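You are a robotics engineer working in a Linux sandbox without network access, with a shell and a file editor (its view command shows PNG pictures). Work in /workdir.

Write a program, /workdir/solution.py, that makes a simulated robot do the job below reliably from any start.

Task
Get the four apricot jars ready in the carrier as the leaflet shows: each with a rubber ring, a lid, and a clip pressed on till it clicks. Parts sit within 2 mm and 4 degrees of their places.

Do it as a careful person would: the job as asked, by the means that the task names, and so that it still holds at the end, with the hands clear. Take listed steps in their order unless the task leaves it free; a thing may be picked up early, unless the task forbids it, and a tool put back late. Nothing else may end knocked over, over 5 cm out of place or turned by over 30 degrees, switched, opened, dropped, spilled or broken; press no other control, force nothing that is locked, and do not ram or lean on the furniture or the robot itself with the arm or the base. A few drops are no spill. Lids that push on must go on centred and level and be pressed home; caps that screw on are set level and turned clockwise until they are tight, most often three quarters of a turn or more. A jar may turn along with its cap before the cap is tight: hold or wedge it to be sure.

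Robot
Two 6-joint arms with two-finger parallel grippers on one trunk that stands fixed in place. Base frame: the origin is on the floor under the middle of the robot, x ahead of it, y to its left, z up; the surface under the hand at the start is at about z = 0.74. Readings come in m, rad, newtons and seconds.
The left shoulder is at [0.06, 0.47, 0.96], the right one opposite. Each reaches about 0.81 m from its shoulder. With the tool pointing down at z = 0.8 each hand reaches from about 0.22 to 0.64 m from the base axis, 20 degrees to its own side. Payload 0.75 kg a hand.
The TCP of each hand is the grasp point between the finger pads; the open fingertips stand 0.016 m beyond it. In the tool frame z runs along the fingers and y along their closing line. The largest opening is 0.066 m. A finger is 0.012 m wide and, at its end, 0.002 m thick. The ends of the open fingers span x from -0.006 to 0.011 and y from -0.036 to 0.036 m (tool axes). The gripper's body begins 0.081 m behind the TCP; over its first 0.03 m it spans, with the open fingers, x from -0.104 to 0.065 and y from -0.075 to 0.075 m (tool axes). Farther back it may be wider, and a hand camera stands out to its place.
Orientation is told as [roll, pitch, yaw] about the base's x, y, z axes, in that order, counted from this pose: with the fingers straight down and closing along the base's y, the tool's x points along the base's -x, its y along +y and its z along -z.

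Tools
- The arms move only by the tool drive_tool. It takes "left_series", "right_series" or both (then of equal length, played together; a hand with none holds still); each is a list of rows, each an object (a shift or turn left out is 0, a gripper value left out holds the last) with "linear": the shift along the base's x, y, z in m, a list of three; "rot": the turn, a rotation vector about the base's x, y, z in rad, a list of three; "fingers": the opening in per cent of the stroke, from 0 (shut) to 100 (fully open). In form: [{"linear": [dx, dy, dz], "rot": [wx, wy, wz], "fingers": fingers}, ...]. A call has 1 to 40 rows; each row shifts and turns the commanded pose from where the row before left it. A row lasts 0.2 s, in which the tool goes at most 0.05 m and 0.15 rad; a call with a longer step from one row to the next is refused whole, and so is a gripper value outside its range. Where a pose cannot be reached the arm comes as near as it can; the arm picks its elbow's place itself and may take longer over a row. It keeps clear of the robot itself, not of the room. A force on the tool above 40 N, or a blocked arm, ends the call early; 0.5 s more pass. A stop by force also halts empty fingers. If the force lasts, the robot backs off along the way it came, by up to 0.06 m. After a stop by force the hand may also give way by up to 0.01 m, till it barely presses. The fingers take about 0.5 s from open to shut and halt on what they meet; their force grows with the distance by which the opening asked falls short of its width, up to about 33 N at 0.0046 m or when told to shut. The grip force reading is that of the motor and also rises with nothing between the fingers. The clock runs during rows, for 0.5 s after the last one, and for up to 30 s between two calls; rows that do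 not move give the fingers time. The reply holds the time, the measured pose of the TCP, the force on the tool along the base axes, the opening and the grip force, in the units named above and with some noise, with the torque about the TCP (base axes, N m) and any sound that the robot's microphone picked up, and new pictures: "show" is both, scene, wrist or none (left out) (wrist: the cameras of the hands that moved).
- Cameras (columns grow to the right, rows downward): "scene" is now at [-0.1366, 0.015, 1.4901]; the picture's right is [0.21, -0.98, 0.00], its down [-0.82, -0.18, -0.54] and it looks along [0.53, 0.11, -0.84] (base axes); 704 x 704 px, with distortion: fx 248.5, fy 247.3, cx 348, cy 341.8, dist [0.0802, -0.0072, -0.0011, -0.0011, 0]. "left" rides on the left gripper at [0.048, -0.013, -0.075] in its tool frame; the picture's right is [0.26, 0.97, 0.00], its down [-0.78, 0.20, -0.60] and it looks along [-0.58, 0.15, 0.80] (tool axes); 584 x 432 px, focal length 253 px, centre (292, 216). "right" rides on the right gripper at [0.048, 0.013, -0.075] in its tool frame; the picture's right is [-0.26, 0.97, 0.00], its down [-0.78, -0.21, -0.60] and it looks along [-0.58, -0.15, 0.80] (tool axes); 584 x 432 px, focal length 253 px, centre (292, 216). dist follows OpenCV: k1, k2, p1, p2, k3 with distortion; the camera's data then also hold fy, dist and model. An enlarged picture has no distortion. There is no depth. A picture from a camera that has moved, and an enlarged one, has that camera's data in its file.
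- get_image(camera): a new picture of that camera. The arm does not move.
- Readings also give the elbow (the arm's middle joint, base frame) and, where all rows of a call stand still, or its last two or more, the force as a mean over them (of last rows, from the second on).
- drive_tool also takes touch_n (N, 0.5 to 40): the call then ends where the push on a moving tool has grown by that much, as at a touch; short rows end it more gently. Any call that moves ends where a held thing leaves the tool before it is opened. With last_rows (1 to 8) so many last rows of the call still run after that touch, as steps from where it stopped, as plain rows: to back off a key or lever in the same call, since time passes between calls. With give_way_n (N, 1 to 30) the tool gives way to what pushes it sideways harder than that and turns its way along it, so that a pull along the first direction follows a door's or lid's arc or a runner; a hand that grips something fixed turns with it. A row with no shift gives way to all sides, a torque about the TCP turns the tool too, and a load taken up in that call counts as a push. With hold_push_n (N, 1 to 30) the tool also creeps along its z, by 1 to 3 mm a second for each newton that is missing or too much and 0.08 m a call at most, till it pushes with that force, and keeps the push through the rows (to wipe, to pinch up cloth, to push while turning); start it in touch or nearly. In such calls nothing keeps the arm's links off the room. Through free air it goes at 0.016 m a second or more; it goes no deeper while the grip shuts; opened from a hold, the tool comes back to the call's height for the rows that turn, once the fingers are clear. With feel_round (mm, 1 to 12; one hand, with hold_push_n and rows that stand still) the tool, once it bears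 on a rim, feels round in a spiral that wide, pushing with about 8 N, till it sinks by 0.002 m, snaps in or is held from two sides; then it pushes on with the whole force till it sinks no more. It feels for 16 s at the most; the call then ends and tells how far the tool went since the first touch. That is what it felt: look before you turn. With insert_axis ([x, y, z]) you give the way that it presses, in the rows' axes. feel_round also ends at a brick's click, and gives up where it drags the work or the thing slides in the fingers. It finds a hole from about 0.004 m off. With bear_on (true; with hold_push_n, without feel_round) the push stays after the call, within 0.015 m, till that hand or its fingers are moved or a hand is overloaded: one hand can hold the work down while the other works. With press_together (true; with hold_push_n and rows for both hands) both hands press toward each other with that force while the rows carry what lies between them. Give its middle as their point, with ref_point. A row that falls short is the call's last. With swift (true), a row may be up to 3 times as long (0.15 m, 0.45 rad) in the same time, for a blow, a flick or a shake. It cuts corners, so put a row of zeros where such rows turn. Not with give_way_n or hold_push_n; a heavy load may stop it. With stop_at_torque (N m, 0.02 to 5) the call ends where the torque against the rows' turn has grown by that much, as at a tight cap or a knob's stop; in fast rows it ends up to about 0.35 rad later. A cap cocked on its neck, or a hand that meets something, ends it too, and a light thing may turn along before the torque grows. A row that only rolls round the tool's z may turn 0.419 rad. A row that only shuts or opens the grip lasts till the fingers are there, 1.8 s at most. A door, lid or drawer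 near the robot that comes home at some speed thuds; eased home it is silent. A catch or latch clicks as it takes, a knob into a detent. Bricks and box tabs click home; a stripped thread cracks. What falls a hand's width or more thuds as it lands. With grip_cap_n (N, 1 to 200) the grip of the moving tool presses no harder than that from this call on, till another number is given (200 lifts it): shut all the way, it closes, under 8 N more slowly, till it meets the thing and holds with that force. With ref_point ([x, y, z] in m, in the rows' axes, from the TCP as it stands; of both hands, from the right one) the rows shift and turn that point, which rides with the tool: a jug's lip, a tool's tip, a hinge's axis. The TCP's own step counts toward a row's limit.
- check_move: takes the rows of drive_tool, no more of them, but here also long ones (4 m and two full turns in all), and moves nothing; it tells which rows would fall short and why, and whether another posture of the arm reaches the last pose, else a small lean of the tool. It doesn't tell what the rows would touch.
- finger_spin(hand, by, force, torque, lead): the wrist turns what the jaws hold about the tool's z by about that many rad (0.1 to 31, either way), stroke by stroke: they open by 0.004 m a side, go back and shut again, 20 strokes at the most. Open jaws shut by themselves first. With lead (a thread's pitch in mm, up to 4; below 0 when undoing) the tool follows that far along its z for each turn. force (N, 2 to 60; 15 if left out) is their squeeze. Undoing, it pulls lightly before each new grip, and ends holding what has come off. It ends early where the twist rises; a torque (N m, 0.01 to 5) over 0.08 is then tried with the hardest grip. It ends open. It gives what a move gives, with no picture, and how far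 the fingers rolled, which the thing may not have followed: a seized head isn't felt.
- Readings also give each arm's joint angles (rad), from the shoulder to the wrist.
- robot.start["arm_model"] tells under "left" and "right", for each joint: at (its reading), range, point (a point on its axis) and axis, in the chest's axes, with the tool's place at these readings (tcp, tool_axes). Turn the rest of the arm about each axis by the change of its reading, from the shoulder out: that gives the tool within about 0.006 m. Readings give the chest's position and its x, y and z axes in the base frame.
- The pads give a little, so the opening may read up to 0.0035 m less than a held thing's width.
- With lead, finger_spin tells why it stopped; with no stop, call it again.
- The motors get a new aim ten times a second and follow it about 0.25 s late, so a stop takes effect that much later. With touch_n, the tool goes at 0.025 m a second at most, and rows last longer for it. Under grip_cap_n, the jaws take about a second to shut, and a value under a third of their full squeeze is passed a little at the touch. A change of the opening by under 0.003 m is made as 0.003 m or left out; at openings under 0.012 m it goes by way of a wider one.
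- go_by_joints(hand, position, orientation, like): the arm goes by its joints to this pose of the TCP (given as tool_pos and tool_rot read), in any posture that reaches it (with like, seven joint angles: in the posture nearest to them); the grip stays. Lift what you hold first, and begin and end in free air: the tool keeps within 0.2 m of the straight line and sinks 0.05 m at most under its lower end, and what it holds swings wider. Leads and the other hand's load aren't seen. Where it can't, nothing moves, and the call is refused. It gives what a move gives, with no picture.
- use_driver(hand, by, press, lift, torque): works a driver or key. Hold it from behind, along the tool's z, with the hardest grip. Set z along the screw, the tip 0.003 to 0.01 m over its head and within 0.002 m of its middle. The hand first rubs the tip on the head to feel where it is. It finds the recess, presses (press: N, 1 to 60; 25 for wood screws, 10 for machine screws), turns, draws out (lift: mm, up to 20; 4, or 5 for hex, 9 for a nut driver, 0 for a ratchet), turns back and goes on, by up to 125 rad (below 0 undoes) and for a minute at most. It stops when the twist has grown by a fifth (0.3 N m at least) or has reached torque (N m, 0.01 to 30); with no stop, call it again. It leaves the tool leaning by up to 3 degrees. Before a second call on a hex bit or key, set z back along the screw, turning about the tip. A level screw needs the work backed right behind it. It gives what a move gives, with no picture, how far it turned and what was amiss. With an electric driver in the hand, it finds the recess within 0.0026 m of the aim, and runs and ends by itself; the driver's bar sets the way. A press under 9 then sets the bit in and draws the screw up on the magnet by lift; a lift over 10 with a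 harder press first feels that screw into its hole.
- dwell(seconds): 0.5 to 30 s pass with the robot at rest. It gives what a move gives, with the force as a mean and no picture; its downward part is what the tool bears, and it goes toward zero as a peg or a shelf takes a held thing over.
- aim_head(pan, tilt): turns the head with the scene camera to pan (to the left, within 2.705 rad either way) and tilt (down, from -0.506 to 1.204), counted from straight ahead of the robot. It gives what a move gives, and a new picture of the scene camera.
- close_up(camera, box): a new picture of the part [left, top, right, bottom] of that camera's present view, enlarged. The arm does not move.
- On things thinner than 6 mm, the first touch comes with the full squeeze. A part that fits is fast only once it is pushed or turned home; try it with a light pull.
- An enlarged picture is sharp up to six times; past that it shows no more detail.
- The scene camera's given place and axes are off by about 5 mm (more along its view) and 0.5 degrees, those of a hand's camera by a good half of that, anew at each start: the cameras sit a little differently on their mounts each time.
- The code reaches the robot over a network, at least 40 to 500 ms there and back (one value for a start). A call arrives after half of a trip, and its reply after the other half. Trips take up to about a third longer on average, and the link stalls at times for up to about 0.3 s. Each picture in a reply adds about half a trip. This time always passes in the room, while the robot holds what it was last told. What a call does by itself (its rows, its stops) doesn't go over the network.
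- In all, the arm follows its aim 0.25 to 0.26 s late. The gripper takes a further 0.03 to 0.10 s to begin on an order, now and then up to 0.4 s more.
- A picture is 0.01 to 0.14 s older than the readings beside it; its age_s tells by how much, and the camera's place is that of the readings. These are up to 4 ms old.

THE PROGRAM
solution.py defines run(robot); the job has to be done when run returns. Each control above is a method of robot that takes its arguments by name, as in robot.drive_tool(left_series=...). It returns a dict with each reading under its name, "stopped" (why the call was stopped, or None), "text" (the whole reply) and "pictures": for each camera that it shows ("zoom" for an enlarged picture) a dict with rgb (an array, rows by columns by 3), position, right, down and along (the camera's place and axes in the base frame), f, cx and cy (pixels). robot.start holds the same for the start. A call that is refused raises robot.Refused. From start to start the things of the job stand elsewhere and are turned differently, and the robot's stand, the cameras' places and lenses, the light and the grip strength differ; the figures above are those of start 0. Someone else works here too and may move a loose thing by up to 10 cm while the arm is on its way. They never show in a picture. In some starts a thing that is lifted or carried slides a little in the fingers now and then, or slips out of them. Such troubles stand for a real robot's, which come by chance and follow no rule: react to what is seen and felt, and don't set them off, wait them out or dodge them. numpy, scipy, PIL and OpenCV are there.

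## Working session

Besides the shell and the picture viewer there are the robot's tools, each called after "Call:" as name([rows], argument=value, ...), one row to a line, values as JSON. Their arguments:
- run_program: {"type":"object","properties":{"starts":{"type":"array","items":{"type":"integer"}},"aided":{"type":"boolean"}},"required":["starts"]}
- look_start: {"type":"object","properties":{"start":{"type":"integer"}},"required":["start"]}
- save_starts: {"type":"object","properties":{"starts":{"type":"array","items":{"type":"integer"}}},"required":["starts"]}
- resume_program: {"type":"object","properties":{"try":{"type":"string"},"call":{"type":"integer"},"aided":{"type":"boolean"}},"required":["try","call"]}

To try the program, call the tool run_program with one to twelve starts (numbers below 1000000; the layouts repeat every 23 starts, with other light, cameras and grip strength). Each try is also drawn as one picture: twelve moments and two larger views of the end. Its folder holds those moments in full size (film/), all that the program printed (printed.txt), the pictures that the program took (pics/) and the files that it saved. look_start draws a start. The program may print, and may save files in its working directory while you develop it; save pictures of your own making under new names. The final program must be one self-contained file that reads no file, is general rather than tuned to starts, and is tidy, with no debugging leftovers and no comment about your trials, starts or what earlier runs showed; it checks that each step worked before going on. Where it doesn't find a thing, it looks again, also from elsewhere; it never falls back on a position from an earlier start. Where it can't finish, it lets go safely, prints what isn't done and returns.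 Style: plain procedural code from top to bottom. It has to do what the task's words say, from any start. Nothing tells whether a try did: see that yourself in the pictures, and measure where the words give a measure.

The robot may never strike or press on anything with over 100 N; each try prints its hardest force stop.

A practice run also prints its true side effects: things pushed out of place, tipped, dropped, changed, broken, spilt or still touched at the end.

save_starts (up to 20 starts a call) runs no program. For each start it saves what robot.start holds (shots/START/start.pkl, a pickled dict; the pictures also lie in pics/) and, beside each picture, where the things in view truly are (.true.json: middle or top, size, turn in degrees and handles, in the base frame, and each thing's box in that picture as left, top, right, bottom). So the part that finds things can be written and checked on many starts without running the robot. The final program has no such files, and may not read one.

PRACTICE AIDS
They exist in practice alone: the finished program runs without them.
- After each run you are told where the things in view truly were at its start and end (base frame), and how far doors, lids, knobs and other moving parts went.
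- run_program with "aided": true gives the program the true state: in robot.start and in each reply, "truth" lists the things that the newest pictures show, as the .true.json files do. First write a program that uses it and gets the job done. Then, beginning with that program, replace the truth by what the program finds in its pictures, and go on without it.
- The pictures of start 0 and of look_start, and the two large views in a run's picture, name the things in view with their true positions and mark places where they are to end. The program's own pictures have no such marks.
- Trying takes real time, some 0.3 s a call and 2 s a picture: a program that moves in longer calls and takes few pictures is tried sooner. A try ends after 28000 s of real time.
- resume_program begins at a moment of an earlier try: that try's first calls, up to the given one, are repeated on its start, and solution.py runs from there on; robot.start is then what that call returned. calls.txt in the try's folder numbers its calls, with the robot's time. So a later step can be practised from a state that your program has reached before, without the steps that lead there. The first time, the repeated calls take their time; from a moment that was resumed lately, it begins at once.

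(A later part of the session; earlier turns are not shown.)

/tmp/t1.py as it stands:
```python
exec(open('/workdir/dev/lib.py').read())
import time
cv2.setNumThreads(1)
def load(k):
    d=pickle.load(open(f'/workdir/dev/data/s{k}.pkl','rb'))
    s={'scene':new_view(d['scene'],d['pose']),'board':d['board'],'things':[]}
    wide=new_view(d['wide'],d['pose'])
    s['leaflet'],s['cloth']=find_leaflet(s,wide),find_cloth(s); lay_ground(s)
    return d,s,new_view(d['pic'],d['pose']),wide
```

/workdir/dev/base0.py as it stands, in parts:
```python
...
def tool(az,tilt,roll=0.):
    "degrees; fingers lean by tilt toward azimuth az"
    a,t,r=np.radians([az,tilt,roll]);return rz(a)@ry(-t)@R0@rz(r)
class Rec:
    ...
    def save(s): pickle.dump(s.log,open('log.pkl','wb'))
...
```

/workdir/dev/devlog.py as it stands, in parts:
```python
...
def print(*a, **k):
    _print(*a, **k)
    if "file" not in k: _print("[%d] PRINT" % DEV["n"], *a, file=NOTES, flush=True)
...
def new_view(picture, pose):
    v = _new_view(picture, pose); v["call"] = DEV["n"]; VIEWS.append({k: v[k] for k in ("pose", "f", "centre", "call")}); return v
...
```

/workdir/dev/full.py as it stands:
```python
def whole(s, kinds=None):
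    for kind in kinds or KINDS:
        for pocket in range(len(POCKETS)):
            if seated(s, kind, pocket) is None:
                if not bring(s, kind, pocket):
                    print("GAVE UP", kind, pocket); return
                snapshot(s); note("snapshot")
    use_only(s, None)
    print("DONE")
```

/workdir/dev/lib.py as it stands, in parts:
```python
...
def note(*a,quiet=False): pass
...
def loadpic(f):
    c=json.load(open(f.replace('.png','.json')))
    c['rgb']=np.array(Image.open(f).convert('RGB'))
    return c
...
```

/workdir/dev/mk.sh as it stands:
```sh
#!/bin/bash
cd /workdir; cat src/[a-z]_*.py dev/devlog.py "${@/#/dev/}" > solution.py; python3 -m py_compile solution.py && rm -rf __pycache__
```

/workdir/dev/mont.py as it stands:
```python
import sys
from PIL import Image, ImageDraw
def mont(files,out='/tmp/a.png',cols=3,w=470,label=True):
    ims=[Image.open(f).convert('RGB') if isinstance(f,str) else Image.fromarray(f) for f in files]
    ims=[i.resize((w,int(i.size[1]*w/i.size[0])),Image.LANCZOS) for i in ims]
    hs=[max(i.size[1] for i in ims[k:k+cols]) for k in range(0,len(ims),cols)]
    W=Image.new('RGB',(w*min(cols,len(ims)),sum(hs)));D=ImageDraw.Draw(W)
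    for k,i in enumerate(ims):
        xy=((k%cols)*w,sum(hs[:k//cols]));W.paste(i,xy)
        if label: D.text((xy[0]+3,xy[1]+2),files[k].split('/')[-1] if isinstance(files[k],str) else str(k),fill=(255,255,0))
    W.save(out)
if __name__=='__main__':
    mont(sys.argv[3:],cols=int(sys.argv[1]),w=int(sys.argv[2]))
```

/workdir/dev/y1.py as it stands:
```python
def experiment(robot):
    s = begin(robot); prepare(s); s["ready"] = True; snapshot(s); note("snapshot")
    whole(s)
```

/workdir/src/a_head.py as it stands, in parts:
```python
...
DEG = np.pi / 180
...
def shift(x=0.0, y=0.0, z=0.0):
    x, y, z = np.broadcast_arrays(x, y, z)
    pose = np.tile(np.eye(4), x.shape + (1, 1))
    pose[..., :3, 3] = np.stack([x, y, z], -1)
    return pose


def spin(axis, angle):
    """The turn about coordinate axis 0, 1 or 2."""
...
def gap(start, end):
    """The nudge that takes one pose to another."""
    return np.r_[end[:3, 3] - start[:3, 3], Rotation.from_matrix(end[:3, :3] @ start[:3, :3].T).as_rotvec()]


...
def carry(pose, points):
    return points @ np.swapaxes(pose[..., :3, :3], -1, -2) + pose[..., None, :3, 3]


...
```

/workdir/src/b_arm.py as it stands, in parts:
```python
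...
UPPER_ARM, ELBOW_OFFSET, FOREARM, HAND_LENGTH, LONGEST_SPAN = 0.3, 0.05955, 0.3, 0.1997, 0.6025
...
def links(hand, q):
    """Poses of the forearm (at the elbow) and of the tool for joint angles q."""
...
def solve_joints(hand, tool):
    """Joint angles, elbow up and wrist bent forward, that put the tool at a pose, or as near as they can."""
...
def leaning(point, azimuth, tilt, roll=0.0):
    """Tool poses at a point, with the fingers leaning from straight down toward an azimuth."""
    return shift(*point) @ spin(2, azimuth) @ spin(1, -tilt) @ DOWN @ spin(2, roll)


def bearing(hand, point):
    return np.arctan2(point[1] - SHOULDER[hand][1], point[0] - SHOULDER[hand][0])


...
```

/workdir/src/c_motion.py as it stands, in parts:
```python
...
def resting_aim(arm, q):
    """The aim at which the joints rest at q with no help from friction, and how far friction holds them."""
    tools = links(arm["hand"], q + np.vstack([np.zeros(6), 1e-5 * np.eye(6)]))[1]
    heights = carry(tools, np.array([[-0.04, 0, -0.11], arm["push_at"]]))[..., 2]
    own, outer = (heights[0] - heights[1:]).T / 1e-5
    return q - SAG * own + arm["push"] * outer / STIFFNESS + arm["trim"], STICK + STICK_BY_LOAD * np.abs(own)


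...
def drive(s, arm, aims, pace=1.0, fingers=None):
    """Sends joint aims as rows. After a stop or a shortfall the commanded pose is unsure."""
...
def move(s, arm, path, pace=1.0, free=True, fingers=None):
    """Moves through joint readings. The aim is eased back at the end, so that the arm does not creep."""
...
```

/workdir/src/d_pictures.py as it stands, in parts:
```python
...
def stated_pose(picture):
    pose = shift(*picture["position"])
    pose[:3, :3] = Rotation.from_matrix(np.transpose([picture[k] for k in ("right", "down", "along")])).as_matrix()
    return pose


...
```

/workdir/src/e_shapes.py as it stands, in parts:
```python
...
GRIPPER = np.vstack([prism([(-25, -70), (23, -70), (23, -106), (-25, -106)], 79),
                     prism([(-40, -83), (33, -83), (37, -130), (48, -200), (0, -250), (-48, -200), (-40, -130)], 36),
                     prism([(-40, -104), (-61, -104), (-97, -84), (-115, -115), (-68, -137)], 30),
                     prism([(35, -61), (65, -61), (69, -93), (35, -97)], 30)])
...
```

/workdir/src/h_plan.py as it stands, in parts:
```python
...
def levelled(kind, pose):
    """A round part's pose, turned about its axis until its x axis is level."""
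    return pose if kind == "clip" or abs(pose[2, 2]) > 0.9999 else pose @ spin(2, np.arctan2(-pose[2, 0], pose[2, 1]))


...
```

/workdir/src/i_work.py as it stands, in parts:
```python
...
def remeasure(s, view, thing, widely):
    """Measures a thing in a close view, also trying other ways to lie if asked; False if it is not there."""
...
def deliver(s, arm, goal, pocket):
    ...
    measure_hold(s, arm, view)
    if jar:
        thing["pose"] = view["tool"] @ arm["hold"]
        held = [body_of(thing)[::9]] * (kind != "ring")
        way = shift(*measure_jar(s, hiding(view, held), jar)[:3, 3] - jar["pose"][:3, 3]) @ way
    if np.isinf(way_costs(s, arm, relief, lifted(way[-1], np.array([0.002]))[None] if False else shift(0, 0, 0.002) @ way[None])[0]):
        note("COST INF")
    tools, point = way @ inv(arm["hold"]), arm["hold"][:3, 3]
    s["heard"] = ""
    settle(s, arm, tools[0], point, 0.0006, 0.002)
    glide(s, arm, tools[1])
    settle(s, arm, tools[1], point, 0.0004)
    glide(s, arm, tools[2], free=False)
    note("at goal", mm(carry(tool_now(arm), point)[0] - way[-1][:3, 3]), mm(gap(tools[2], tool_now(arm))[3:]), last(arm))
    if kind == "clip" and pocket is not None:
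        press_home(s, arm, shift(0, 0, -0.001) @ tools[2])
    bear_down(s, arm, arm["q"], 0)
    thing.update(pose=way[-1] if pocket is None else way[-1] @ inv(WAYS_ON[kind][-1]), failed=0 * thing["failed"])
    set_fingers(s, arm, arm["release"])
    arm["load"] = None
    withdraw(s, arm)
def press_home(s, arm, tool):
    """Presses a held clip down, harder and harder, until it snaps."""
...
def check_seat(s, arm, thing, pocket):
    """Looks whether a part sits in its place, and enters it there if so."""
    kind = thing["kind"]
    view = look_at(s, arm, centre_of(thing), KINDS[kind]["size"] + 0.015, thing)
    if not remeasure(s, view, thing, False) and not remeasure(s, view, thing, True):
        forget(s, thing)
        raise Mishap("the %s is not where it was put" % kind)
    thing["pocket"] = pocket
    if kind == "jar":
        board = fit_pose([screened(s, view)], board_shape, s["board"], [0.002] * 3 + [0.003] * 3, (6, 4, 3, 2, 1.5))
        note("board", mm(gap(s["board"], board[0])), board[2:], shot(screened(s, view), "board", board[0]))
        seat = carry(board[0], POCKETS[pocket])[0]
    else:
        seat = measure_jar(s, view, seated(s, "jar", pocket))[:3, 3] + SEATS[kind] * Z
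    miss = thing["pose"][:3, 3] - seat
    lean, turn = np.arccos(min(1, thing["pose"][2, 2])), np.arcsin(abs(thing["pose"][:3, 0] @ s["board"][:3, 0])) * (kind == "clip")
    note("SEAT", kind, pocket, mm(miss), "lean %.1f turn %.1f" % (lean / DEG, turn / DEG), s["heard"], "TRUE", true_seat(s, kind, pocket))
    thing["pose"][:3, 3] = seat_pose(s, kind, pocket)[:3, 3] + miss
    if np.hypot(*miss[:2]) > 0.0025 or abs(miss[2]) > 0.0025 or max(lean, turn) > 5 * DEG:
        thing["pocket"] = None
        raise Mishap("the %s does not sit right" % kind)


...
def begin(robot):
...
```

```bash
cd /workdir; tail -n 60 dev/x2.py dev/x3.py dev/x4.py | cut -c1-220; ls runs | awk -F_ '{print $1}' | uniq -c | tr '\n' ' '
```

```text
==> dev/x2.py <==
def give(hand, q):
    lever = -jacobian(lambda x: (links(hand, x)[1] @ shift(-0.04, 0, -0.11))[2, 3], q)[1]
    return np.array([0, 0.039, 0.027, 0.09, 0.06, 0]) * lever, np.array([0.0024, 0.03 * abs(lever[1]), 0.0055, 0.002, 0.003, 0.002])

def mv(s, arm, path, V, pace=1.0, **options):
    aims, before = [], arm["q"]
    for q in path:
        sg, st = give(arm["hand"], q)
        way = np.clip((q - before) / np.array([.0005, .0005, .001, .002, .002, .004]), -1, 1)
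        aims.append(q - sg + arm["trim"] + way * st * V["lead"])
        before = q
    aims += [aims[-1]] * V["hold"]
    if V["centre"] is not None:
        aims.append(aims[-1] - way * st * V["lead"] * np.array(V["centre"]))
    r = drive(s, arm, aims, pace, **options)
    arm["trim"] = arm["trim"] + V["gain"] * np.clip(path[-1] - arm["q"], -0.01, 0.01)
    return r

def experiment(robot):
    s = restore(robot, "/workdir/runs/011_start0/state_67.pkl")
    take_readings(s, robot.start)
    arm = s["left"]; arm["trim"] = np.zeros(6)
    VS = [dict(lead=1, hold=0, centre=None, gain=0.6), dict(lead=1, hold=1, centre=[0, 1, 1, 0, 0, 0], gain=0.6), dict(lead=1, hold=1, centre=[1] * 6, gain=0.6), dict(lead=0.8, hold=0, centre=None, gain=0.5)]
    res = []
    for iv, V in enumerate(VS):
      for P, tilt, daz, roll in (((-0.045, 0.045, 0.13), 25, 0, 0.3), ((0.045, 0.045, 0.13), 42, 0.2, -1), ((-0.15, 0.1, 0.1), 0, 0, 2)):
        p = carry(s["board"], np.array([P]))[0]
        az = bearing("left", p)
        T0 = leaning(p, az + daz, tilt * DEG, roll)
        arm["trim"] *= 0
        mv(s, arm, [joints_for(arm, shift(0, 0, 0.04) @ T0)], V)
        E = []
        for dz in (0.015, 0, 0, 0, 0, 0, 0, 0, -0.003, -0.006, -0.009):
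            T = shift(0, 0, dz) @ T0
            mv(s, arm, [joints_for(arm, T)], V, pace=0.3)
            g = gap(T, tool_now(arm)); R = spin(2, -az)[:3, :3]
            E.append(np.r_[R @ g[:3], R @ g[3:]] * 1000)
        command(s, "dwell", seconds=2)
        g = gap(T, tool_now(arm)); E.append(np.r_[R @ g[:3], R @ g[3:]] * 1000)
        E = np.array(E); print("V", iv, "q", np.round(arm["q"], 2), "trim", np.round(arm["trim"] * 1000, 1))
        for k in range(3): print("   ", " ".join("%5.1f" % e for e in E[:, k]))
        print("    rot", np.round(np.sqrt((E[2:, 3:] ** 2).mean(0)), 1))

==> dev/x3.py <==
PAD = np.array([0.0035, 0, 0.009])
def at_pad(p, az, tilt, roll): return leaning(p, az, tilt, roll) @ shift(*-PAD)
def up(T, h): return shift(0, 0, h) @ T
def experiment(robot):
    s = resume(robot, "/workdir/runs/011_start0/state_67.pkl"); cy = 0.025
    arm = s["left"]
    W = lambda p: to_world(s, p, cy)
    jar, goal = W([0.525, 0.225, 0.749]), W([0.495, -0.02, 0.749])
    tilt = 28 * DEG
    T = at_pad(jar + 0.06 * Z, bearing("left", jar), tilt, np.pi - 0.3 * 0); 
    T = at_pad(jar + 0.06 * Z, bearing("left", jar), tilt, 0)
    G = at_pad(goal + 0.06 * Z, bearing("left", goal), tilt, 0)
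    print(joints_for(arm, T), joints_for(arm, G))
    travel(s, arm, joints_for(arm, up(T, 0.1)))
    hand_view(s, arm); hand_view(s, arm, around(jar + 0.05 * Z, 0.06))
    glide(s, arm, up(T, 0.045)); settle(s, arm, up(T, 0.045), PAD, 0.0006, 0.002); note(err(arm, up(T, 0.045)))
    hand_view(s, arm)
    glide(s, arm, T); note(err(arm, T), last(arm))
    hand_view(s, arm)
    set_fingers(s, arm, 0); note(err(arm, T), last(arm))
    hand_view(s, arm)
    glide(s, arm, up(T, 0.07)); note(err(arm, up(T, 0.07)), last(arm), arm["trim"])
    hand_view(s, arm); note(truth_of(s, "apricot", jar))
    glide(s, arm, up(G, 0.07), pace=0.7); settle(s, arm, up(G, 0.07), PAD, 0.0006, 0.002)
    note(err(arm, up(G, 0.07)), last(arm), arm["trim"])
    hand_view(s, arm); note(truth_of(s, "apricot", goal))
    glide(s, arm, up(G, 0.04)); settle(s, arm, up(G, 0.04), PAD, 0.0006, 0.002)
    hand_view(s, arm); scene_view(s, around(goal, 0.05)); note(truth_of(s, "apricot", goal))
    for h in (0.02, 0.01, 0.006, 0.004, 0.002, 0, -0.002, -0.004):
        glide(s, arm, up(G, h), hold=False, free=h > 0.008); note(h, err(arm, up(G, h)), last(arm))
    hand_view(s, arm); note(truth_of(s, "apricot", goal))
    set_fingers(s, arm, 0.066); note(err(arm, G), last(arm))
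    hand_view(s, arm)
    glide(s, arm, up(G, 0.08))
    hand_view(s, arm); hand_view(s, arm, around(goal + 0.05 * Z, 0.06)); note(truth_of(s, "apricot", goal))
    # press test on the table
    p = W([0.36, 0.1, 0.74]); T = leaning(p + 0.016 * Z, bearing("left", p), 0, 0)
    glide(s, arm, up(T, 0.2), pace=0.8, fingers=0); glide(s, arm, up(T, 0.01)); settle(s, arm, up(T, 0.01), PAD, 0.001)
    for h in (0.004, 0.002, 0, -0.002, -0.005, -0.01, -0.02, -0.03, -0.04, -0.05, -0.06):
        r = move(s, arm, [joints_for(arm, up(T, h))], pace=0.2, hold=False, free=False)
        note(h, err(arm, T), last(arm), LOG[-1]["left_ft_torque"], np.round((arm["aim"] - arm["q"]) * 1000, 1))
        if r["stopped"]: break
    move(s, arm, [joints_for(arm, up(T, 0.0))], pace=0.3, hold=False, free=False)
    glide(s, arm, up(T, 0.2))
    travel(s, arm, park_joints("left"), fingers=0.066)
    snapshot(s)

==> dev/x4.py <==
def lowest(T, op=0.0):
    return carry(T, np.array([[-0.0015, 0, 0.0158], [0.009, 0, 0.0158]]))[:, 2].min()
def experiment(robot):
    s = resume(robot, "/workdir/runs/019_start0/state_56.pkl"); cy = 0.025
    W = lambda p: to_world(s, p, cy)
    arm = s["right"]
    ring = W([0.573, -0.215, 0.761]); R = shift(*ring) @ spin(2, bearing("right", ring))
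    T = at_pad(carry(R, -0.025 * Y)[0], bearing("right", ring), 22 * DEG, 0)
    T = up(T, ring[2] - 0.0018 - lowest(T))
    print(joints_for(arm, T))
    travel(s, arm, joints_for(arm, up(T, 0.1)))
    glide(s, arm, up(T, 0.012), fingers=0.016); settle(s, arm, up(T, 0.012), PAD, 0.0005, 0.002)
    hand_view(s, arm, around(ring, 0.036))
    glide(s, arm, T); note(err(arm, T))
    set_fingers(s, arm, 0, grip_cap_n=200); note(last(arm))
    hand_view(s, arm, around(ring, 0.036))
    hold = inv(tool_now(arm)) @ R
    glide(s, arm, up(T, 0.12)); note(last(arm))
    hand_view(s, arm, around(ring + 0.12 * Z, 0.036)); note(truth_of(s, "ring", ring + 0.12 * Z))
    jar = W([0.496, -0.021, 0.757]); az = bearing("right", jar)
    def ring_at(h, u, th): return shift(*jar + (0.098 + h) * Z) @ spin(2, az) @ shift(0, u - 0.025, 0) @ spin(0, -th) @ shift(0, 0.025, 0.002) @ inv(hold)
    G = ring_at(0.015, 0.002, 8 * DEG); print(joints_for(arm, G))
    glide(s, arm, up(G, 0.02), pace=0.7); glide(s, arm, G); settle(s, arm, G, hold[:3, 3], 0.0005)
    hand_view(s, arm, around(jar + 0.1 * Z, 0.036)); note(truth_of(s, "ring", jar + 0.1 * Z)); scene_view(s, around(jar + 0.1 * Z, 0.036))
    for h, u in ((0.006, 0.001), (0.0015, -0.0003)):
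        G = ring_at(h, u, 8 * DEG); glide(s, arm, G, free=False); note(err(arm, G), last(arm))
    hand_view(s, arm, around(jar + 0.1 * Z, 0.036)); note(truth_of(s, "ring", jar + 0.1 * Z))
    set_fingers(s, arm, 0.014)
    hand_view(s, arm, around(jar + 0.1 * Z, 0.036)); note(truth_of(s, "ring", jar + 0.1 * Z))
    glide(s, arm, up(G, 0.04), fingers=0.014); set_fingers(s, arm, 0.066)
    hand_view(s, arm, around(jar + 0.1 * Z, 0.036)); note(truth_of(s, "ring", jar + 0.1 * Z), truth_of(s, "apricot", jar))
    snapshot(s)
    # lid
    lid = W([0.497, -0.225, 0.749]); Ld = shift(*lid) @ spin(2, bearing("right", lid))
    T = at_pad(lid, bearing("right", lid), 22 * DEG, 0) ; T = T @ shift(0, 0, -0.003); T = up(T, lid[2] + 0.0025 - lowest(T))
    glide(s, arm, up(T, 0.13), pace=0.7); glide(s, arm, up(T, 0.02)); settle(s, arm, up(T, 0.02), PAD, 0.0005, 0.002)
    hand_view(s, arm, around(lid, 0.036))
    glide(s, arm, T); note(err(arm, T))
    set_fingers(s, arm, 0); note(last(arm))
    hand_view(s, arm, around(lid, 0.036))
    hold = inv(tool_now(arm)) @ Ld
    glide(s, arm, up(T, 0.13)); note(last(arm))
    hand_view(s, arm, around(lid + 0.13 * Z, 0.036)); note(truth_of(s, "lid", lid + 0.13 * Z))
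    G = shift(*jar + 0.092 * Z) @ spin(2, az) @ inv(hold)
    glide(s, arm, up(G, 0.03), pace=0.7); glide(s, arm, up(G, 0.01)); settle(s, arm, up(G, 0.01), hold[:3, 3], 0.0005)
    hand_view(s, arm, around(jar + 0.1 * Z, 0.036)); note(truth_of(s, "lid", jar + 0.1 * Z))
    for h in (0.003, 0.0, -0.002):
        glide(s, arm, up(G, h), free=False); note(h, err(arm, G), last(arm))
    set_fingers(s, arm, 0.066)
    glide(s, arm, up(G, 0.04))
    hand_view(s, arm, around(jar + 0.1 * Z, 0.036)); note(truth_of(s, "lid", jar + 0.1 * Z), truth_of(s, "apricot", jar)); scene_view(s, around(jar + 0.1 * Z, 0.036))
    travel(s, arm, park_joints("right"))
    snapshot(s)
      1 003       1 004       1 005       1 006       1 007       1 008       2 009       1 010       2 011       1 012       1 013       1 014       1 015       1 016       2 017       1 018       1 019       1 020       1 021       1 022       1 023       1 024       1 025      12 026      12 027       1 028 
```

```bash
cd /workdir; grep -l -i "dither\|shake\|wiggle" dev/*.py runs/*/solution.py; head -c 1500 dev/x5.py; for r in 012 013 014 015 016; do echo == $r; head -c 700 runs/${r}_start0/printed.txt; done
```

```text
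def experiment(robot):
    s = resume(robot, "/workdir/runs/023_start0/state_58.pkl"); cy = 0.025
    W = lambda p: to_world(s, p, cy)
    arm = s["left"]
    clip = W([0.455, 0.26, 0.7735]); C = shift(*clip)
    T = at_pad(clip - 0.006 * Z, 0, 45 * DEG, 0)
    print(joints_for(arm, T))
    travel(s, arm, joints_for(arm, up(T, 0.13) @ shift(0, 0, -0.03)))
    glide(s, arm, up(T, 0.025), pace=0.6); settle(s, arm, up(T, 0.025), PAD, 0.0005, 0.002)
    hand_view(s, arm, around(clip, 0.04)); note(truth_of(s, "clip", clip))
    glide(s, arm, T); note(err(arm, T))
    set_fingers(s, arm, 0, grip_cap_n=200); note(last(arm))
    hand_view(s, arm, around(clip, 0.04)); note(truth_of(s, "clip", clip))
    hold = inv(tool_now(arm)) @ C
    glide(s, arm, up(T, 0.15)); note(last(arm))
    hand_view(s, arm, around(clip + 0.15 * Z, 0.04)); note(truth_of(s, "clip", clip + 0.15 * Z))
    top = W([0.496, -0.021, 0.860])
    G = shift(*top) @ inv(hold); print(joints_for(arm, G))
    glide(s, arm, up(G, 0.06), pace=0.7); glide(s, arm, up(G, 0.03)); settle(s, arm, up(G, 0.03), hold[:3, 3], 0.0005)
    hand_view(s, arm, around(top, 0.05)); note(truth_of(s, "clip", top), truth_of(s, "lid", top)); scene_view(s, around(top, 0.036))
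    s["G"] = G; s["hold"] = hold; s["top"] = top
    snapshot(s)
    for h in (0.02, 0.015, 0.011, 0.008, 0.005, 0.002, 0, -0.003, -0.006, -0.010, -0.014):
        r = glide(s, arm, up(G, h), free=False); note(h, err(arm, G), last(arm))
        if h in (0.008, 0.002, -0.006== 012
0 [-0.5475 -0.0169  2.5178 -2.4066  1.0801 -2.8227] 0.12733959611644474
1 [-0.5475 -0.0169  2.5178 -2.4066  1.0801 -2.8227] 0.12733959611644474
2 [-0.5475 -0.0169  2.5178 -2.4066  1.0801 -1.2519] 0.232177688094946
3 [-0.5475 -0.0169  2.5178 -2.4066  1.0801  1.8897] 0.232177688094946
W 0 [  1.1  -2.8 -38.4   0.4  26.7  -3.1] 150.4 [0.6, 0.3, 1.8]
W 3 [  1.3  -1.2 -15.4   0.5  11.   -1.1] 151.4 [0.3, -1.3, -0.5]
W 6 [2.1 0.2 6.3 7.1 7.  1.9] 152.4 [-4.6, 3.5, -3.5]
W 9 [ 8.3  0.5 -3.9  7.5 17.5  6.9] 153.4 [1.0, -0.4, -0.1]
W 12 [ 8.2  0.9  1.4 11.5 12.7 10.9] 154.4 [5.4, -3.8, 1.8]
W 15 [13.6  0.5  8.6 13.5 20.2 13.9] 155.4 [-6.5, 4.4, -1.4]
W 18 [15.8  0.6  8.6 13.6 25.2 17.9] 156.4 [-9.9, 7== 013
[-0.7315  0.626   1.3078 -0.0376  0.7631  0.2647]
arrive [ -4.5 -12.8   4.6  -0.1   7.2   0.3] [-1.64 -2.67  5.25] [ 0.  -1.1 -4.7] 127.9
centre [ -1.1 -13.3   4.7  -0.2   1.4   0.3] [-0.56 -0.69  6.02] [-0.2 -7.3 -1.3] 128.9
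zero [ -1.1 -13.3   4.7  -0.2   1.4   0.3] [-0.56 -0.69  6.02] [-0.2 -7.3 -1.3] 129.7
zero [ -1.1 -13.3   4.7  -0.2   1.4   0.3] [-0.56 -0.69  6.02] [-0.2 -7.3 -1.3] 130.5
zero [ -1.  -13.4   4.8  -0.2   1.5   0.3] [-0.6  -0.63  6.01] [-0.1 -7.2 -1.2] 131.2
zero [ -0.9 -13.5   4.6  -0.2   1.4   0.3] [-0.54 -0.57  6.11] [-0.1 -7.4 -1.1] 132.0
zero [ -0.9 -13.9   5.5  -0.2   0.7   0.3] [-0.65 -0.57  6.1 ] [-0.1 -7.6 -1.1] 132.8
zero [ -0.9 -13.9   5.5  -0.2   0.7   0.3] [== 014
[0.7201 0.47   1.0797]
arrive [ -4.4  -0.4 -22.1   2.2  14.4   0. ] span 599.84 [-2.2, -0.4, -0.5]
x 0.2 [ -4.4  -0.1 -22.4   2.2  14.5   0. ] span 599.86 [-3.3, -1.2, 0.1]
x 0.4 [ -4.4   0.  -22.3   2.2  14.6   0. ] span 599.85 [-1.7, 0.0, -0.2]
x 0.6 [ -4.4   0.3 -22.3   2.2  14.4   0. ] span 599.85 [-1.5, -0.4, 0.1]
x 0.8 [ -4.8   0.7 -13.    2.    7.5   0. ] span 599.45 [6.7, -0.5, 3.4]
x 1.0 [ -4.7   0.9 -12.9   2.1   7.6   0. ] span 599.44 [8.6, -0.5, 4.3]
x 1.2 [ -4.7   1.  -12.8   2.1   7.6   0. ] span 599.44 [7.3, -0.8, 3.6]
x 1.4 [ -4.7   0.5 -11.4   2.1   7.1   0. ] span 599.38 [6.3, -0.3, 3.9]
x 1.6 [ -4.2   0.9 -10.5   1.7   6.1   0. ] span 599.34 [9.4, -0.7, 4.4]
x 1.8 [-4.2  1== 015
[0.7201 0.47   1.0797]
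arrive [ -4.4  -0.4 -22.1   2.2  14.4   0. ] span 599.84 [-2.2, -0.4, -0.5]
x 0.2 [-4.9  1.1 -2.3  0.  -2.8  5. ] span 598.97 [8.4, -0.1, 3.0]
x 0.4 [ -4.6   1.9  14.5   0.1 -13.5   7. ] span 598.18 [13.6, -0.8, 5.0]
x 0.6 [ -4.7  -1.5 -11.6   3.1   9.5   3. ] span 599.39 [-11.5, -0.2, -4.9]
x 0.8 [-4.3  0.2  5.5  1.6 -3.7  7. ] span 598.61 [-2.4, -0.5, -1.9]
x 1.0 [-4.   0.6  4.7  2.7 -0.5  3. ] span 598.65 [-4.4, -0.1, -2.8]
x 1.2 [ -3.8   0.3  23.8  -0.2 -15.4   3. ] span 597.73 [0.9, -0.2, -2.6]
x 1.4 [-3.7  0.1 14.9 -2.2 -8.2 10. ] span 598.17 [-2.1, 0.6, -3.2]
x 1.6 [ -3.8  -1.2  26.8  -0.2 -13.1   5. ] span 597.58 [-2.2, 0.1, -2.9]
x 1.8 [ -3.9  -3.6  28.8  -2.2== 016
[0.7201 0.47   1.0797]
arrive [ -4.2   4.9 -15.    1.7   2.5  -2. ] [-1.2 24.4 -2.5  2.3  7.3 -5. ] span 599.54 [9.2, -0.4, 3.3] 126.9
W 0 [ -1.5   3.5 -12.8  -1.9  11.5   2. ] [-1.5 37.  -5.4 -1.9 12.4  2. ] span 599.44 [4.7, -0.1, -0.3] 127.7
W 3 [-0.   4.2  2.9  7.   5.7  2. ] [-3.  34.7  7.4  4.   3.6 -1. ] span 598.73 [-0.8, 0.2, -2.2] 128.5
W 6 [ 3.1  2.2 -7.8  3.  20.2  9. ] [-2.9 29.7 -6.3 -3.  15.   3. ] span 599.22 [-5.9, -0.4, -3.5] 129.3
W 9 [ 5.2  3.9 10.4 10.1  9.2 10. ] [-3.8 28.5  8.8  1.1  1.1  1. ] span 598.38 [12.9, -0.4, 4.5] 130.1
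W 12 [ 8.6  0.4  1.4  9.9 25.2 10. ] [-3.4 21.9 -3.2 -2.1 14.  -2. ] span 598.80 [-10.4, -0.1, -3.6] 130.9
W 15 [13.2  3.2 23.3 10.4  9.6 17. 
```

```bash
cd /workdir; cat > dev/z1.py <<'E'
def experiment(robot):
    s = begin(robot); arm = s["right"]; h = "right"
    np.set_printoptions(precision=1, suppress=True, linewidth=200, formatter={'float': lambda x: '%5.1f' % x})
    for q0 in (np.array([0.85, 0.70, 0.91, -0.16, 1.06, 0.34]),):
        move(s, arm, [q0]); arm["trim"] = np.zeros(6)
        rest, stick = resting_aim(arm, q0)
        note("stick", stick * 1000)
        for name, pattern in (("kick", [-2, -2, 1, 1, 0]), ("short", [-2, -2, 1, 0]), ("long", [-2, -2] + [1] * 6 + [0]), ("ramp", [-2, -2, -1, 0, 0.4, 0.7, 0.9, 1, 0]),
                              ("down", [2, 2, -1, -1, 0]), ("dither", [2, -1.8, 1.6, -1.4, 1.2, -1.0, 0.8, -0.6, 0.4, -0.2, 0]),
                              ("dither2", [1.6, 1.6, -1.4, -1.4, 1.2, 1.2, -1.0, -1, 0.8, 0.8, -0.6, -0.6, 0.4, 0.4, 0]), ("nokick", [-2, -2, 0]), ("stay", [-2, -2, 1])):
            Q, P = [], []
            for k in range(10):
                drive(s, arm, [rest + a * stick for a in pattern], 0.4)
                Q.append((arm["q"] - q0) * 1000); g = gap(links(h, q0)[1], links(h, arm["q"])[1]); R = spin(2, -q0[0])[:3, :3]; P.append(1000 * np.r_[R @ g[:3], R @ g[3:]])
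            Q, P = np.array(Q), np.array(P)
            note("%8s" % name, "q mean", Q.mean(0), "sd", Q.std(0), "tcp mean", P.mean(0)[:3], "sd", P.std(0))
            if name in ("kick",): note("\n", np.c_[Q, P])
E
bash dev/mk.sh z1.py
```

```text
(no output)
```

Call:
run_program(starts=[0], aided=true)

```text
start 0: the program ran to its end; ended at 276 s after 95 calls; force stops 0; side effects: none; picture: runs/029_start0/film.png
truly, at the start (base frame, m): jar carrier middle [0.54, 0.025, 0.764], turned -90.0 degrees; apricot jar middle [0.615, 0.225, 0.798], turned -90.0 degrees; rubber ring middle [0.645, -0.14, 0.761], turned -90.0 degrees; tin lid middle [0.694, -0.31, 0.752], turned 29.0 degrees; apricot jar middle [0.622, 0.484, 0.768], turned -4.0 degrees; rubber ring middle [0.645, -0.215, 0.761], turned -90.0 degrees; tin lid middle [0.573, -0.305, 0.754], turned -90.0 degrees; apricot jar middle [0.525, 0.225, 0.798], turned -90.0 degrees; rubber ring middle [0.573, -0.14, 0.761], turned -90.0 degrees; tin lid middle [0.497, -0.305, 0.754], turned -90.0 degrees; apricot jar middle [0.521, 0.347, 0.798], turned -167.0 degrees; rubber ring middle [0.573, -0.215, 0.761], turned -90.0 degrees; tin lid middle [0.497, -0.225, 0.754], turned -90.0 degrees; spring clip middle [0.42, 0.176, 0.753], turned -91.0 degrees; spring clip middle [0.455, 0.26, 0.767], turned -90.0 degrees; spring clip middle [0.439, 0.385, 0.755], turned -113.0 degrees
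truly, at the end (base frame, m): jar carrier middle [0.54, 0.025, 0.764], turned -90.0 degrees; apricot jar middle [0.615, 0.225, 0.798], turned -90.0 degrees; rubber ring middle [0.645, -0.14, 0.761], turned -90.0 degrees; tin lid middle [0.694, -0.31, 0.752], turned 29.0 degrees; apricot jar middle [0.622, 0.484, 0.768], turned -4.0 degrees; rubber ring middle [0.645, -0.215, 0.761], turned -90.0 degrees; tin lid middle [0.573, -0.305, 0.754], turned -90.0 degrees; apricot jar middle [0.525, 0.225, 0.798], turned -90.0 degrees; rubber ring middle [0.573, -0.14, 0.761], turned -90.0 degrees; tin lid middle [0.497, -0.305, 0.754], turned -90.0 degrees; apricot jar middle [0.521, 0.347, 0.798], turned -167.0 degrees; rubber ring middle [0.573, -0.215, 0.761], turned -90.0 degrees; tin lid middle [0.497, -0.225, 0.754], turned -90.0 degrees; spring clip middle [0.42, 0.176, 0.753], turned -91.0 degrees; spring clip middle [0.455, 0.26, 0.767], turned -90.0 degrees; spring clip middle [0.439, 0.385, 0.755], turned -113.0 degrees
calls 95 pictures 0 real 229 s cpu 1 s rss 104 MB
```

```bash
cd /workdir; cat $(ls -d runs/* | tail -1)/notes.txt
```

```text
[5] stick [  2.4  18.4   5.5   2.0   3.0   2.0]
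[15]     kick q mean [ -2.6   2.3  -4.6   2.1   1.1  -4.3] sd [  0.6   1.3   3.9   1.8   4.4   2.5] tcp mean [  0.6  -1.3   0.2] sd [  0.5   0.4   0.8   1.8   2.7   2.2]
[15] 
 [[ -2.0   1.5   2.6   3.0  -6.1  -1.0   0.5  -0.7  -1.5   2.5  -1.8  -0.3]
 [ -1.2   2.2  -2.2  -0.8  -6.2  -3.0   1.5  -0.8   0.1  -2.1  -5.7   2.5]
 [ -2.1   2.3  -4.0   1.0  -1.2  -7.0   0.9  -1.1   0.2  -2.2  -1.8   4.2]
 [ -3.1   3.3  -5.9   1.3   4.9  -7.0   0.2  -1.8  -0.2  -2.0   3.2   2.2]
 [ -3.0   3.2  -6.4   1.2   4.5  -3.0   0.3  -1.8   0.1  -0.1   1.7  -1.2]
 [ -2.9   2.0  -3.6   1.3  -0.6  -3.0   0.7  -1.6   0.1  -0.0  -1.7  -0.2]
 [ -2.7   2.2  -7.6   1.4   6.2   0.0   0.2  -1.6   1.0   1.3   0.8  -3.7]
 [ -3.3   5.2 -13.0   3.2   4.9  -7.0   1.5  -1.6   1.3  -0.0  -1.9   2.0]
 [ -2.8  -0.1  -3.0   6.3   0.1  -7.0   0.5  -0.7   1.0   3.1  -2.1   3.2]
 [ -2.5   1.6  -2.9   2.8   4.4  -5.0  -0.3  -1.2  -0.4   0.5   3.7   1.1]]
[25]    short q mean [ -2.0  -4.6  -5.6   0.2   2.9  -2.2] sd [  0.8   3.3   4.4   1.8   4.0   2.1] tcp mean [  0.4  -1.3   4.8] sd [  0.6   0.6   1.4   1.4   3.8   2.1]
[35]     long q mean [ -1.2   1.9  -3.5   0.6   2.6  -2.1] sd [  0.9   2.9   2.0   1.4   2.8   2.5] tcp mean [  0.2  -0.7  -0.1] sd [  0.4   0.6   2.0   1.1   3.1   2.3]
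[45]     ramp q mean [ -1.5   5.0  -7.6   1.4   2.4  -2.2] sd [  0.9   4.1   5.7   2.3   3.4   3.2] tcp mean [  1.0  -0.7  -0.4] sd [  0.6   0.7   1.0   1.5   1.8   3.2]
[55]     down q mean [  0.4   6.9 -18.2  -0.6   4.6  -0.2] sd [  0.6   3.2   2.8   1.5   4.0   2.3] tcp mean [  2.6   0.0   2.4] sd [  0.5   0.4   1.4   1.5   3.8   2.1]
[65]   dither q mean [  0.1   1.9  -5.2   0.1   1.4  -0.4] sd [  1.1   3.5   6.0   1.5   5.8   3.1] tcp mean [  0.7   0.1   0.7] sd [  0.8   0.7   2.3   1.2   2.0   1.9]
[75]  dither2 q mean [  0.9  -5.6  10.6   0.3  -6.4   3.0] sd [  0.7   2.4   4.9   2.4   3.6   3.8] tcp mean [ -0.9   0.7  -0.1] sd [  0.6   0.5   1.0   1.1   3.2   2.9]
[85]   nokick q mean [ -1.3 -24.1  13.9  -3.3 -10.3   3.5] sd [  0.6   2.1   2.1   1.5   3.1   2.4] tcp mean [ -1.0  -1.2  10.7] sd [  0.3   0.3   1.4   1.0   4.0   1.8]
[95]     stay q mean [  0.0  -5.7  16.7  -1.0  -9.6   1.7] sd [  0.4   2.6   4.6   1.3   2.6   2.2] tcp mean [ -1.5  -0.0  -2.1] sd [  0.6   0.3   1.0   0.7   2.8   2.1]
[95] PRINT calls 95 pictures 0 real 229 s cpu 1 s rss 104 MB
```

```bash
cd /workdir; cat > /tmp/u3.py <<'E'
exec(open('/workdir/dev/lib.py').read())
run='runs/028_start0'
L=pickle.load(open(run+'/log.pkl','rb')); D={d['n']:d for d in L}
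for n in (612,613):
    q=D[n]['q']['left']; fore,tool=links('left',q); print(n,q,'elbow',fore[:3,3],'wrist',tool[:3,3]-HAND_LENGTH*tool[:3,2],'tcp',tool[:3,3]); print(tool[:3,:3]); g=carry(tool,GRIPPER); print(g[g[:,0].argmin()], D[n]['aim']['left'])
p=loadpic('start0/pics/000_scene.png'); v=new_view(p,stated_pose(p))
def ray(px):
    flat=(np.array(px)-[p['cx'],p['cy']])/[p['f'],p['fy']]; u=flat.copy()
    for _ in range(20): r2=u@u; u=flat/(1+p['dist'][0]*r2+p['dist'][1]*r2**2)
    return v['pose'][:3,:3]@np.r_[u,1]
for h in (0.86,0.89,0.9):
    print(h,[np.round((v['pose'][:3,3]+ray(px)*(h-v['pose'][2,3])/ray(px)[2])[:2],3) for px in ((58,504),(165,362),(230,357),(400,386),(600,423),(300,560),(500,615))])
E
python3 /tmp/u3.py; python3 -c "
from PIL import Image
im=Image.open('/workdir/runs/028_start0/pics/006_scene.png'); im.resize((1056,1056),Image.BICUBIC).save('/tmp/a.png')"
```

```text
612 [ 0.2906 -0.5986  2.0368  0.0016  1.5426 -0.005 ] elbow [-0.0548  0.4357  1.2414] wrist [0.2301 0.5209 1.281 ] tcp [0.2606 0.5303 1.0839]
[[-0.9443 -0.2915  0.1529]
 [-0.2876  0.9566  0.0474]
 [-0.1601  0.0008 -0.9871]]
[0.1725 0.5348 1.1647] [ 0.2907 -0.6051  2.0346  0.0008  1.537  -0.008 ]
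613 [-1.2849  0.8148  1.3318  0.9021  0.922   1.232 ] elbow [0.1331 0.2214 1.1225] wrist [ 0.204  -0.02    0.9591] tcp [ 0.3372 -0.0304  0.8107]
[[ 0.7441  0.0407  0.6669]
 [ 0.1009 -0.9935 -0.0519]
 [ 0.6605  0.1059 -0.7434]]
[0.1666 0.0109 0.9238] [-1.3585  0.8697  1.2786  0.9547  0.8868  1.3018]
0.86 [array([-0.232,  0.581]), array([0.092, 0.582]), array([0.142, 0.42 ]), array([ 0.153, -0.066]), array([ 0.164, -0.527]), array([-0.23 ,  0.086]), array([-0.218, -0.262])]
0.89 [array([-0.228,  0.554]), array([0.081, 0.555]), array([0.129, 0.4  ]), array([ 0.139, -0.063]), array([ 0.149, -0.501]), array([-0.226,  0.083]), array([-0.214, -0.249])]
0.9 [array([-0.226,  0.545]), array([0.078, 0.546]), array([0.124, 0.394]), array([ 0.135, -0.061]), array([ 0.144, -0.493]), array([-0.224,  0.082]), array([-0.213, -0.244])]
```

View /tmp/a.png

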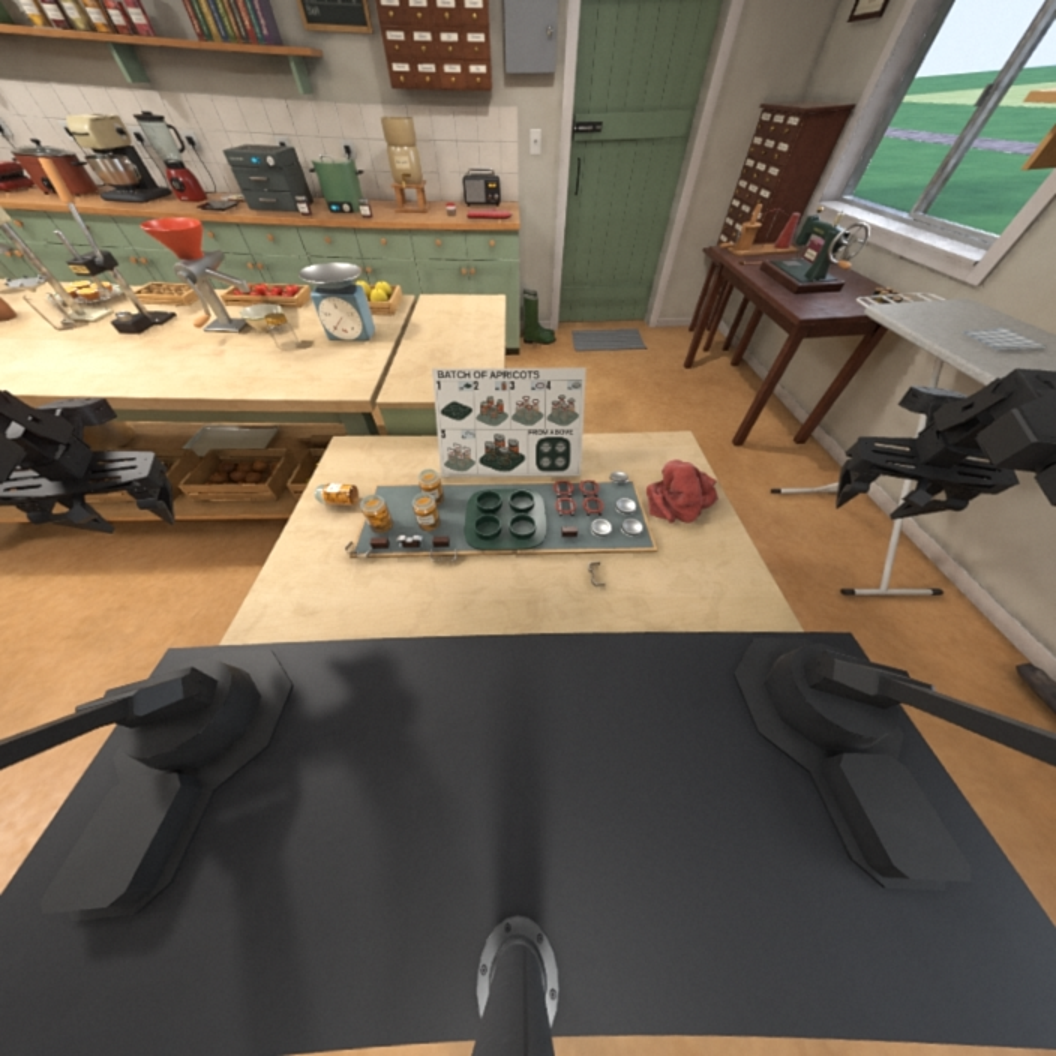

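```bash
cd /workdir; cat > dev/z2.py <<'E'
import re
def experiment(robot):
    s = begin(robot); arm = s["left"]; h = "left"
    rng = np.random.default_rng(0); res = []
    for y in (-0.1, 0.0, 0.1, 0.25):
      for x in (0.17, 0.2, 0.23, 0.26):
        out = []
        for tilt, roll in ((0, 0), (45, 0), (45, 180), (45, 90)):
            w = np.array([x, y, 1.2]); zs = np.r_[1.2, np.arange(1.14, 0.87, -0.01)]
            T = np.array([leaning([x, y, z], 0.5 * bearing(h, w), tilt * DEG, roll * DEG * 0.9) @ shift(0, 0, HAND_LENGTH) for z in zs])
            q = solve_joints(h, T[0]); way = links(h, np.linspace(arm["aim"], q, 6))[1]
            P = np.vstack([way, T[1:]]); rows = [{"linear": g[:3].tolist(), "rot": g[3:].tolist()} for g in (gap(a, b) for a, b in zip(P, P[1:]))]
            t = robot.check_move(left_series=rows)["text"]
            m = re.search(r"row (\d+)", t); k = int(m.group(1)) if m else None
            out.append("ok" if k is None else ("%.2f %s" % (zs[max(0, k - 5)], "body" if "body" in t else "other")))
            if len(res) < 3 and k: note(t); res.append(t)
        note(y, x, out)
E
bash dev/mk.sh z2.py
```

```text
(no output)
```

Call:
run_program(starts=[0], aided=true)

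```text
start 0: the program ran to its end; ended at 14 s after 68 calls; force stops 0; side effects: none; picture: runs/030_start0/film.png
truly, at the start (base frame, m): jar carrier middle [0.54, 0.025, 0.764], turned -90.0 degrees; apricot jar middle [0.615, 0.225, 0.798], turned -90.0 degrees; rubber ring middle [0.645, -0.14, 0.761], turned -90.0 degrees; tin lid middle [0.694, -0.31, 0.752], turned 29.0 degrees; apricot jar middle [0.622, 0.484, 0.768], turned -4.0 degrees; rubber ring middle [0.645, -0.215, 0.761], turned -90.0 degrees; tin lid middle [0.573, -0.305, 0.754], turned -90.0 degrees; apricot jar middle [0.525, 0.225, 0.798], turned -90.0 degrees; rubber ring middle [0.573, -0.14, 0.761], turned -90.0 degrees; tin lid middle [0.497, -0.305, 0.754], turned -90.0 degrees; apricot jar middle [0.521, 0.347, 0.798], turned -167.0 degrees; rubber ring middle [0.573, -0.215, 0.761], turned -90.0 degrees; tin lid middle [0.497, -0.225, 0.754], turned -90.0 degrees; spring clip middle [0.42, 0.176, 0.753], turned -91.0 degrees; spring clip middle [0.455, 0.26, 0.767], turned -90.0 degrees; spring clip middle [0.439, 0.385, 0.755], turned -113.0 degrees
truly, at the end (base frame, m): jar carrier middle [0.54, 0.025, 0.764], turned -90.0 degrees; apricot jar middle [0.615, 0.225, 0.798], turned -90.0 degrees; rubber ring middle [0.645, -0.14, 0.761], turned -90.0 degrees; tin lid middle [0.694, -0.31, 0.752], turned 29.0 degrees; apricot jar middle [0.622, 0.484, 0.768], turned -4.0 degrees; rubber ring middle [0.645, -0.215, 0.761], turned -90.0 degrees; tin lid middle [0.573, -0.305, 0.754], turned -90.0 degrees; apricot jar middle [0.525, 0.225, 0.798], turned -90.0 degrees; rubber ring middle [0.573, -0.14, 0.761], turned -90.0 degrees; tin lid middle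 [0.497, -0.305, 0.754], turned -90.0 degrees; apricot jar middle [0.521, 0.347, 0.798], turned -167.0 degrees; rubber ring middle [0.573, -0.215, 0.761], turned -90.0 degrees; tin lid middle [0.497, -0.225, 0.754], turned -90.0 degrees; spring clip middle [0.42, 0.176, 0.753], turned -91.0 degrees; spring clip middle [0.455, 0.26, 0.767], turned -90.0 degrees; spring clip middle [0.439, 0.385, 0.755], turned -113.0 degrees
calls 4 pictures 0 real 16 s cpu 1 s rss 103 MB
```

```bash
cd /workdir; cat $(ls -d runs/* | tail -1)/notes.txt | cut -c1-500
```

```text
[4] left hand would fall short: row 16, 17, 18, 19, 20, 21, 22, 23, 24, 25, 26, 27, 28, 29, 30, 31, 32 (row 16: the arm would meet the robot's body; short by 0.012 m and 0.0 rad; no clear posture reaches the last pose from here)
[4] left hand would fall short: row 28, 29, 30, 31, 32 (row 28: the arm would meet the robot's body; short by 0.009 m and 0.0 rad; no clear posture reaches the last pose from here; it does with the tool turned by [-0.14, 0.122, -0.192] rad about the base axes)
[4] left hand would fall short: row 22, 23, 24, 25, 26, 27, 28, 29, 30, 31, 32 (row 22: the arm would meet the robot's body; short by 0.004 m and 0.0 rad; no clear posture reaches the last pose from here; it does with the tool turned by [-0.367, 0.105, -0.349] rad about the base axes)
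[4] -0.1 0.17 ['1.04 body', '0.92 body', '0.98 body', '1.14 other']
[4] -0.1 0.2 ['1.14 other', '1.14 other', '1.14 other', '1.14 other']
[4] -0.1 0.23 ['1.14 other', '1.14 other', '1.14 other', '1.14 other']
[4] -0.1 0.26 ['1.14 other', '1.14 other', '1.14 other', '1.14 other']
[4] 0.0 0.17 ['1.04 body', '0.92 body', '0.98 body', '0.96 body']
[4] 0.0 0.2 ['1.04 body', 'ok', '0.97 body', '0.89 body']
[4] 0.0 0.23 ['0.99 body', 'ok', 'ok', 'ok']
[4] 0.0 0.26 ['ok', 'ok', 'ok', 'ok']
[4] 0.1 0.17 ['1.04 body', '0.91 body', '0.98 body', '0.96 body']
[4] 0.1 0.2 ['1.04 body', 'ok', '0.97 body', 'ok']
[4] 0.1 0.23 ['0.98 body', 'ok', 'ok', 'ok']
[4] 0.1 0.26 ['ok', 'ok', 'ok', 'ok']
[4] 0.25 0.17 ['1.04 body', '0.89 body', '0.98 body', '0.96 body']
[4] 0.25 0.2 ['1.04 body', 'ok', '0.97 body', 'ok']
[4] 0.25 0.23 ['0.96 body', 'ok', 'ok', 'ok']
[4] 0.25 0.26 ['ok', 'ok', 'ok', 'ok']
[4] PRINT calls 4 pictures 0 real 16 s cpu 1 s rss 103 MB
```

```bash
cd /workdir; cat > /tmp/ed.py <<'E'
def sub(path, old, new, count=1):
    path='/workdir/src/'+path if '/' not in path else path
    s=open(path).read(); assert s.count(old)>=1, (path, old); open(path,'w').write(s.replace(old,new,count))
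def between(path, a, b, new):
    path='/workdir/src/'+path if '/' not in path else path
    s=open(path).read(); i=s.index(a); j=s.index(b,i) if b else len(s); open(path,'w').write(s[:i]+new+s[j:])
E
python3 - <<'E'
exec(open('/tmp/ed.py').read())
p='i_work.py'
sub(p,'''    if snaps:
        thing["clicked"] = press_home(s, arm, tools[-1], arm["hold"][:3, 3], 26)
    let_go(s, arm)
''','''    s["heard"] = ""
    if snaps:
        press_home(s, arm, tools[-1], arm["hold"][:3, 3], 26)
    let_go(s, arm)
''')
sub(p,'''until a clip clicks; False if it does not."""
    s["heard"], arm["push_at"] = "", point
''','''until a clip clicks."""
    arm["push_at"] = point
''')
sub(p,'''        print("The press ended early:", mishap)
    return "snap" in s["heard"]
''','''        print("The press ended early:", mishap)
''')
sub(p,'clip["clicked"] = press_home(s, arm, tool, tip, 46)','press_home(s, arm, tool, tip, 46)')
sub(p,'''    thing["pocket"] = None
    if not remeasure(s, view, thing, False) and not remeasure(s, view, thing, True):
''','''    thing.update(pocket=None, clicked=kind == "clip" and "snap" in s["heard"])
    if not (remeasure(s, view, thing, False) or thing["clicked"] or remeasure(s, view, thing, True)):
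''')
sub(p,'if not thing.get("clicked"):','if not thing["clicked"]:')
sub(p,'and not thing.get("clicked"):','and not thing["clicked"]:')
sub(p,'''    thing.update(pose=levelled(thing["kind"], goal), failed''','''    thing.update(pose=goal.copy(), failed''')
E
bash dev/mk.sh full.py y1.py; cat /tmp/t7.py | head -40
```

```text
exec(open('/tmp/t1.py').read())
st=pickle.load(open('/workdir/shots/0/start.pkl','rb'))
for k in map(int,sys.argv[1:]):
    d,s,v,wide=load(k); s['mirages']=[]
    stitched_view=lambda s,p:dict(v)
    t=time.time(); survey(s); t1=time.time()-t; v['maps'].clear(); t=time.time(); survey(s); t2=time.time()-t
    for h in HANDS: s[h]=new_arm(st,h)
    pickle.dump({a:b for a,b in s.items() if a!='scene'},open(f'/workdir/dev/data/state{k}.pkl','wb'))
    print(k,[len(of_kind(s,kk)) for kk in KINDS],len(s['spots']),'%.1f %.1f'%(t1,t2),[tuple(int(x) for x in carry(inv(s['board']),centre_of(t))[0]*1000) for t in of_kind(s,'clip')],flush=True)
```

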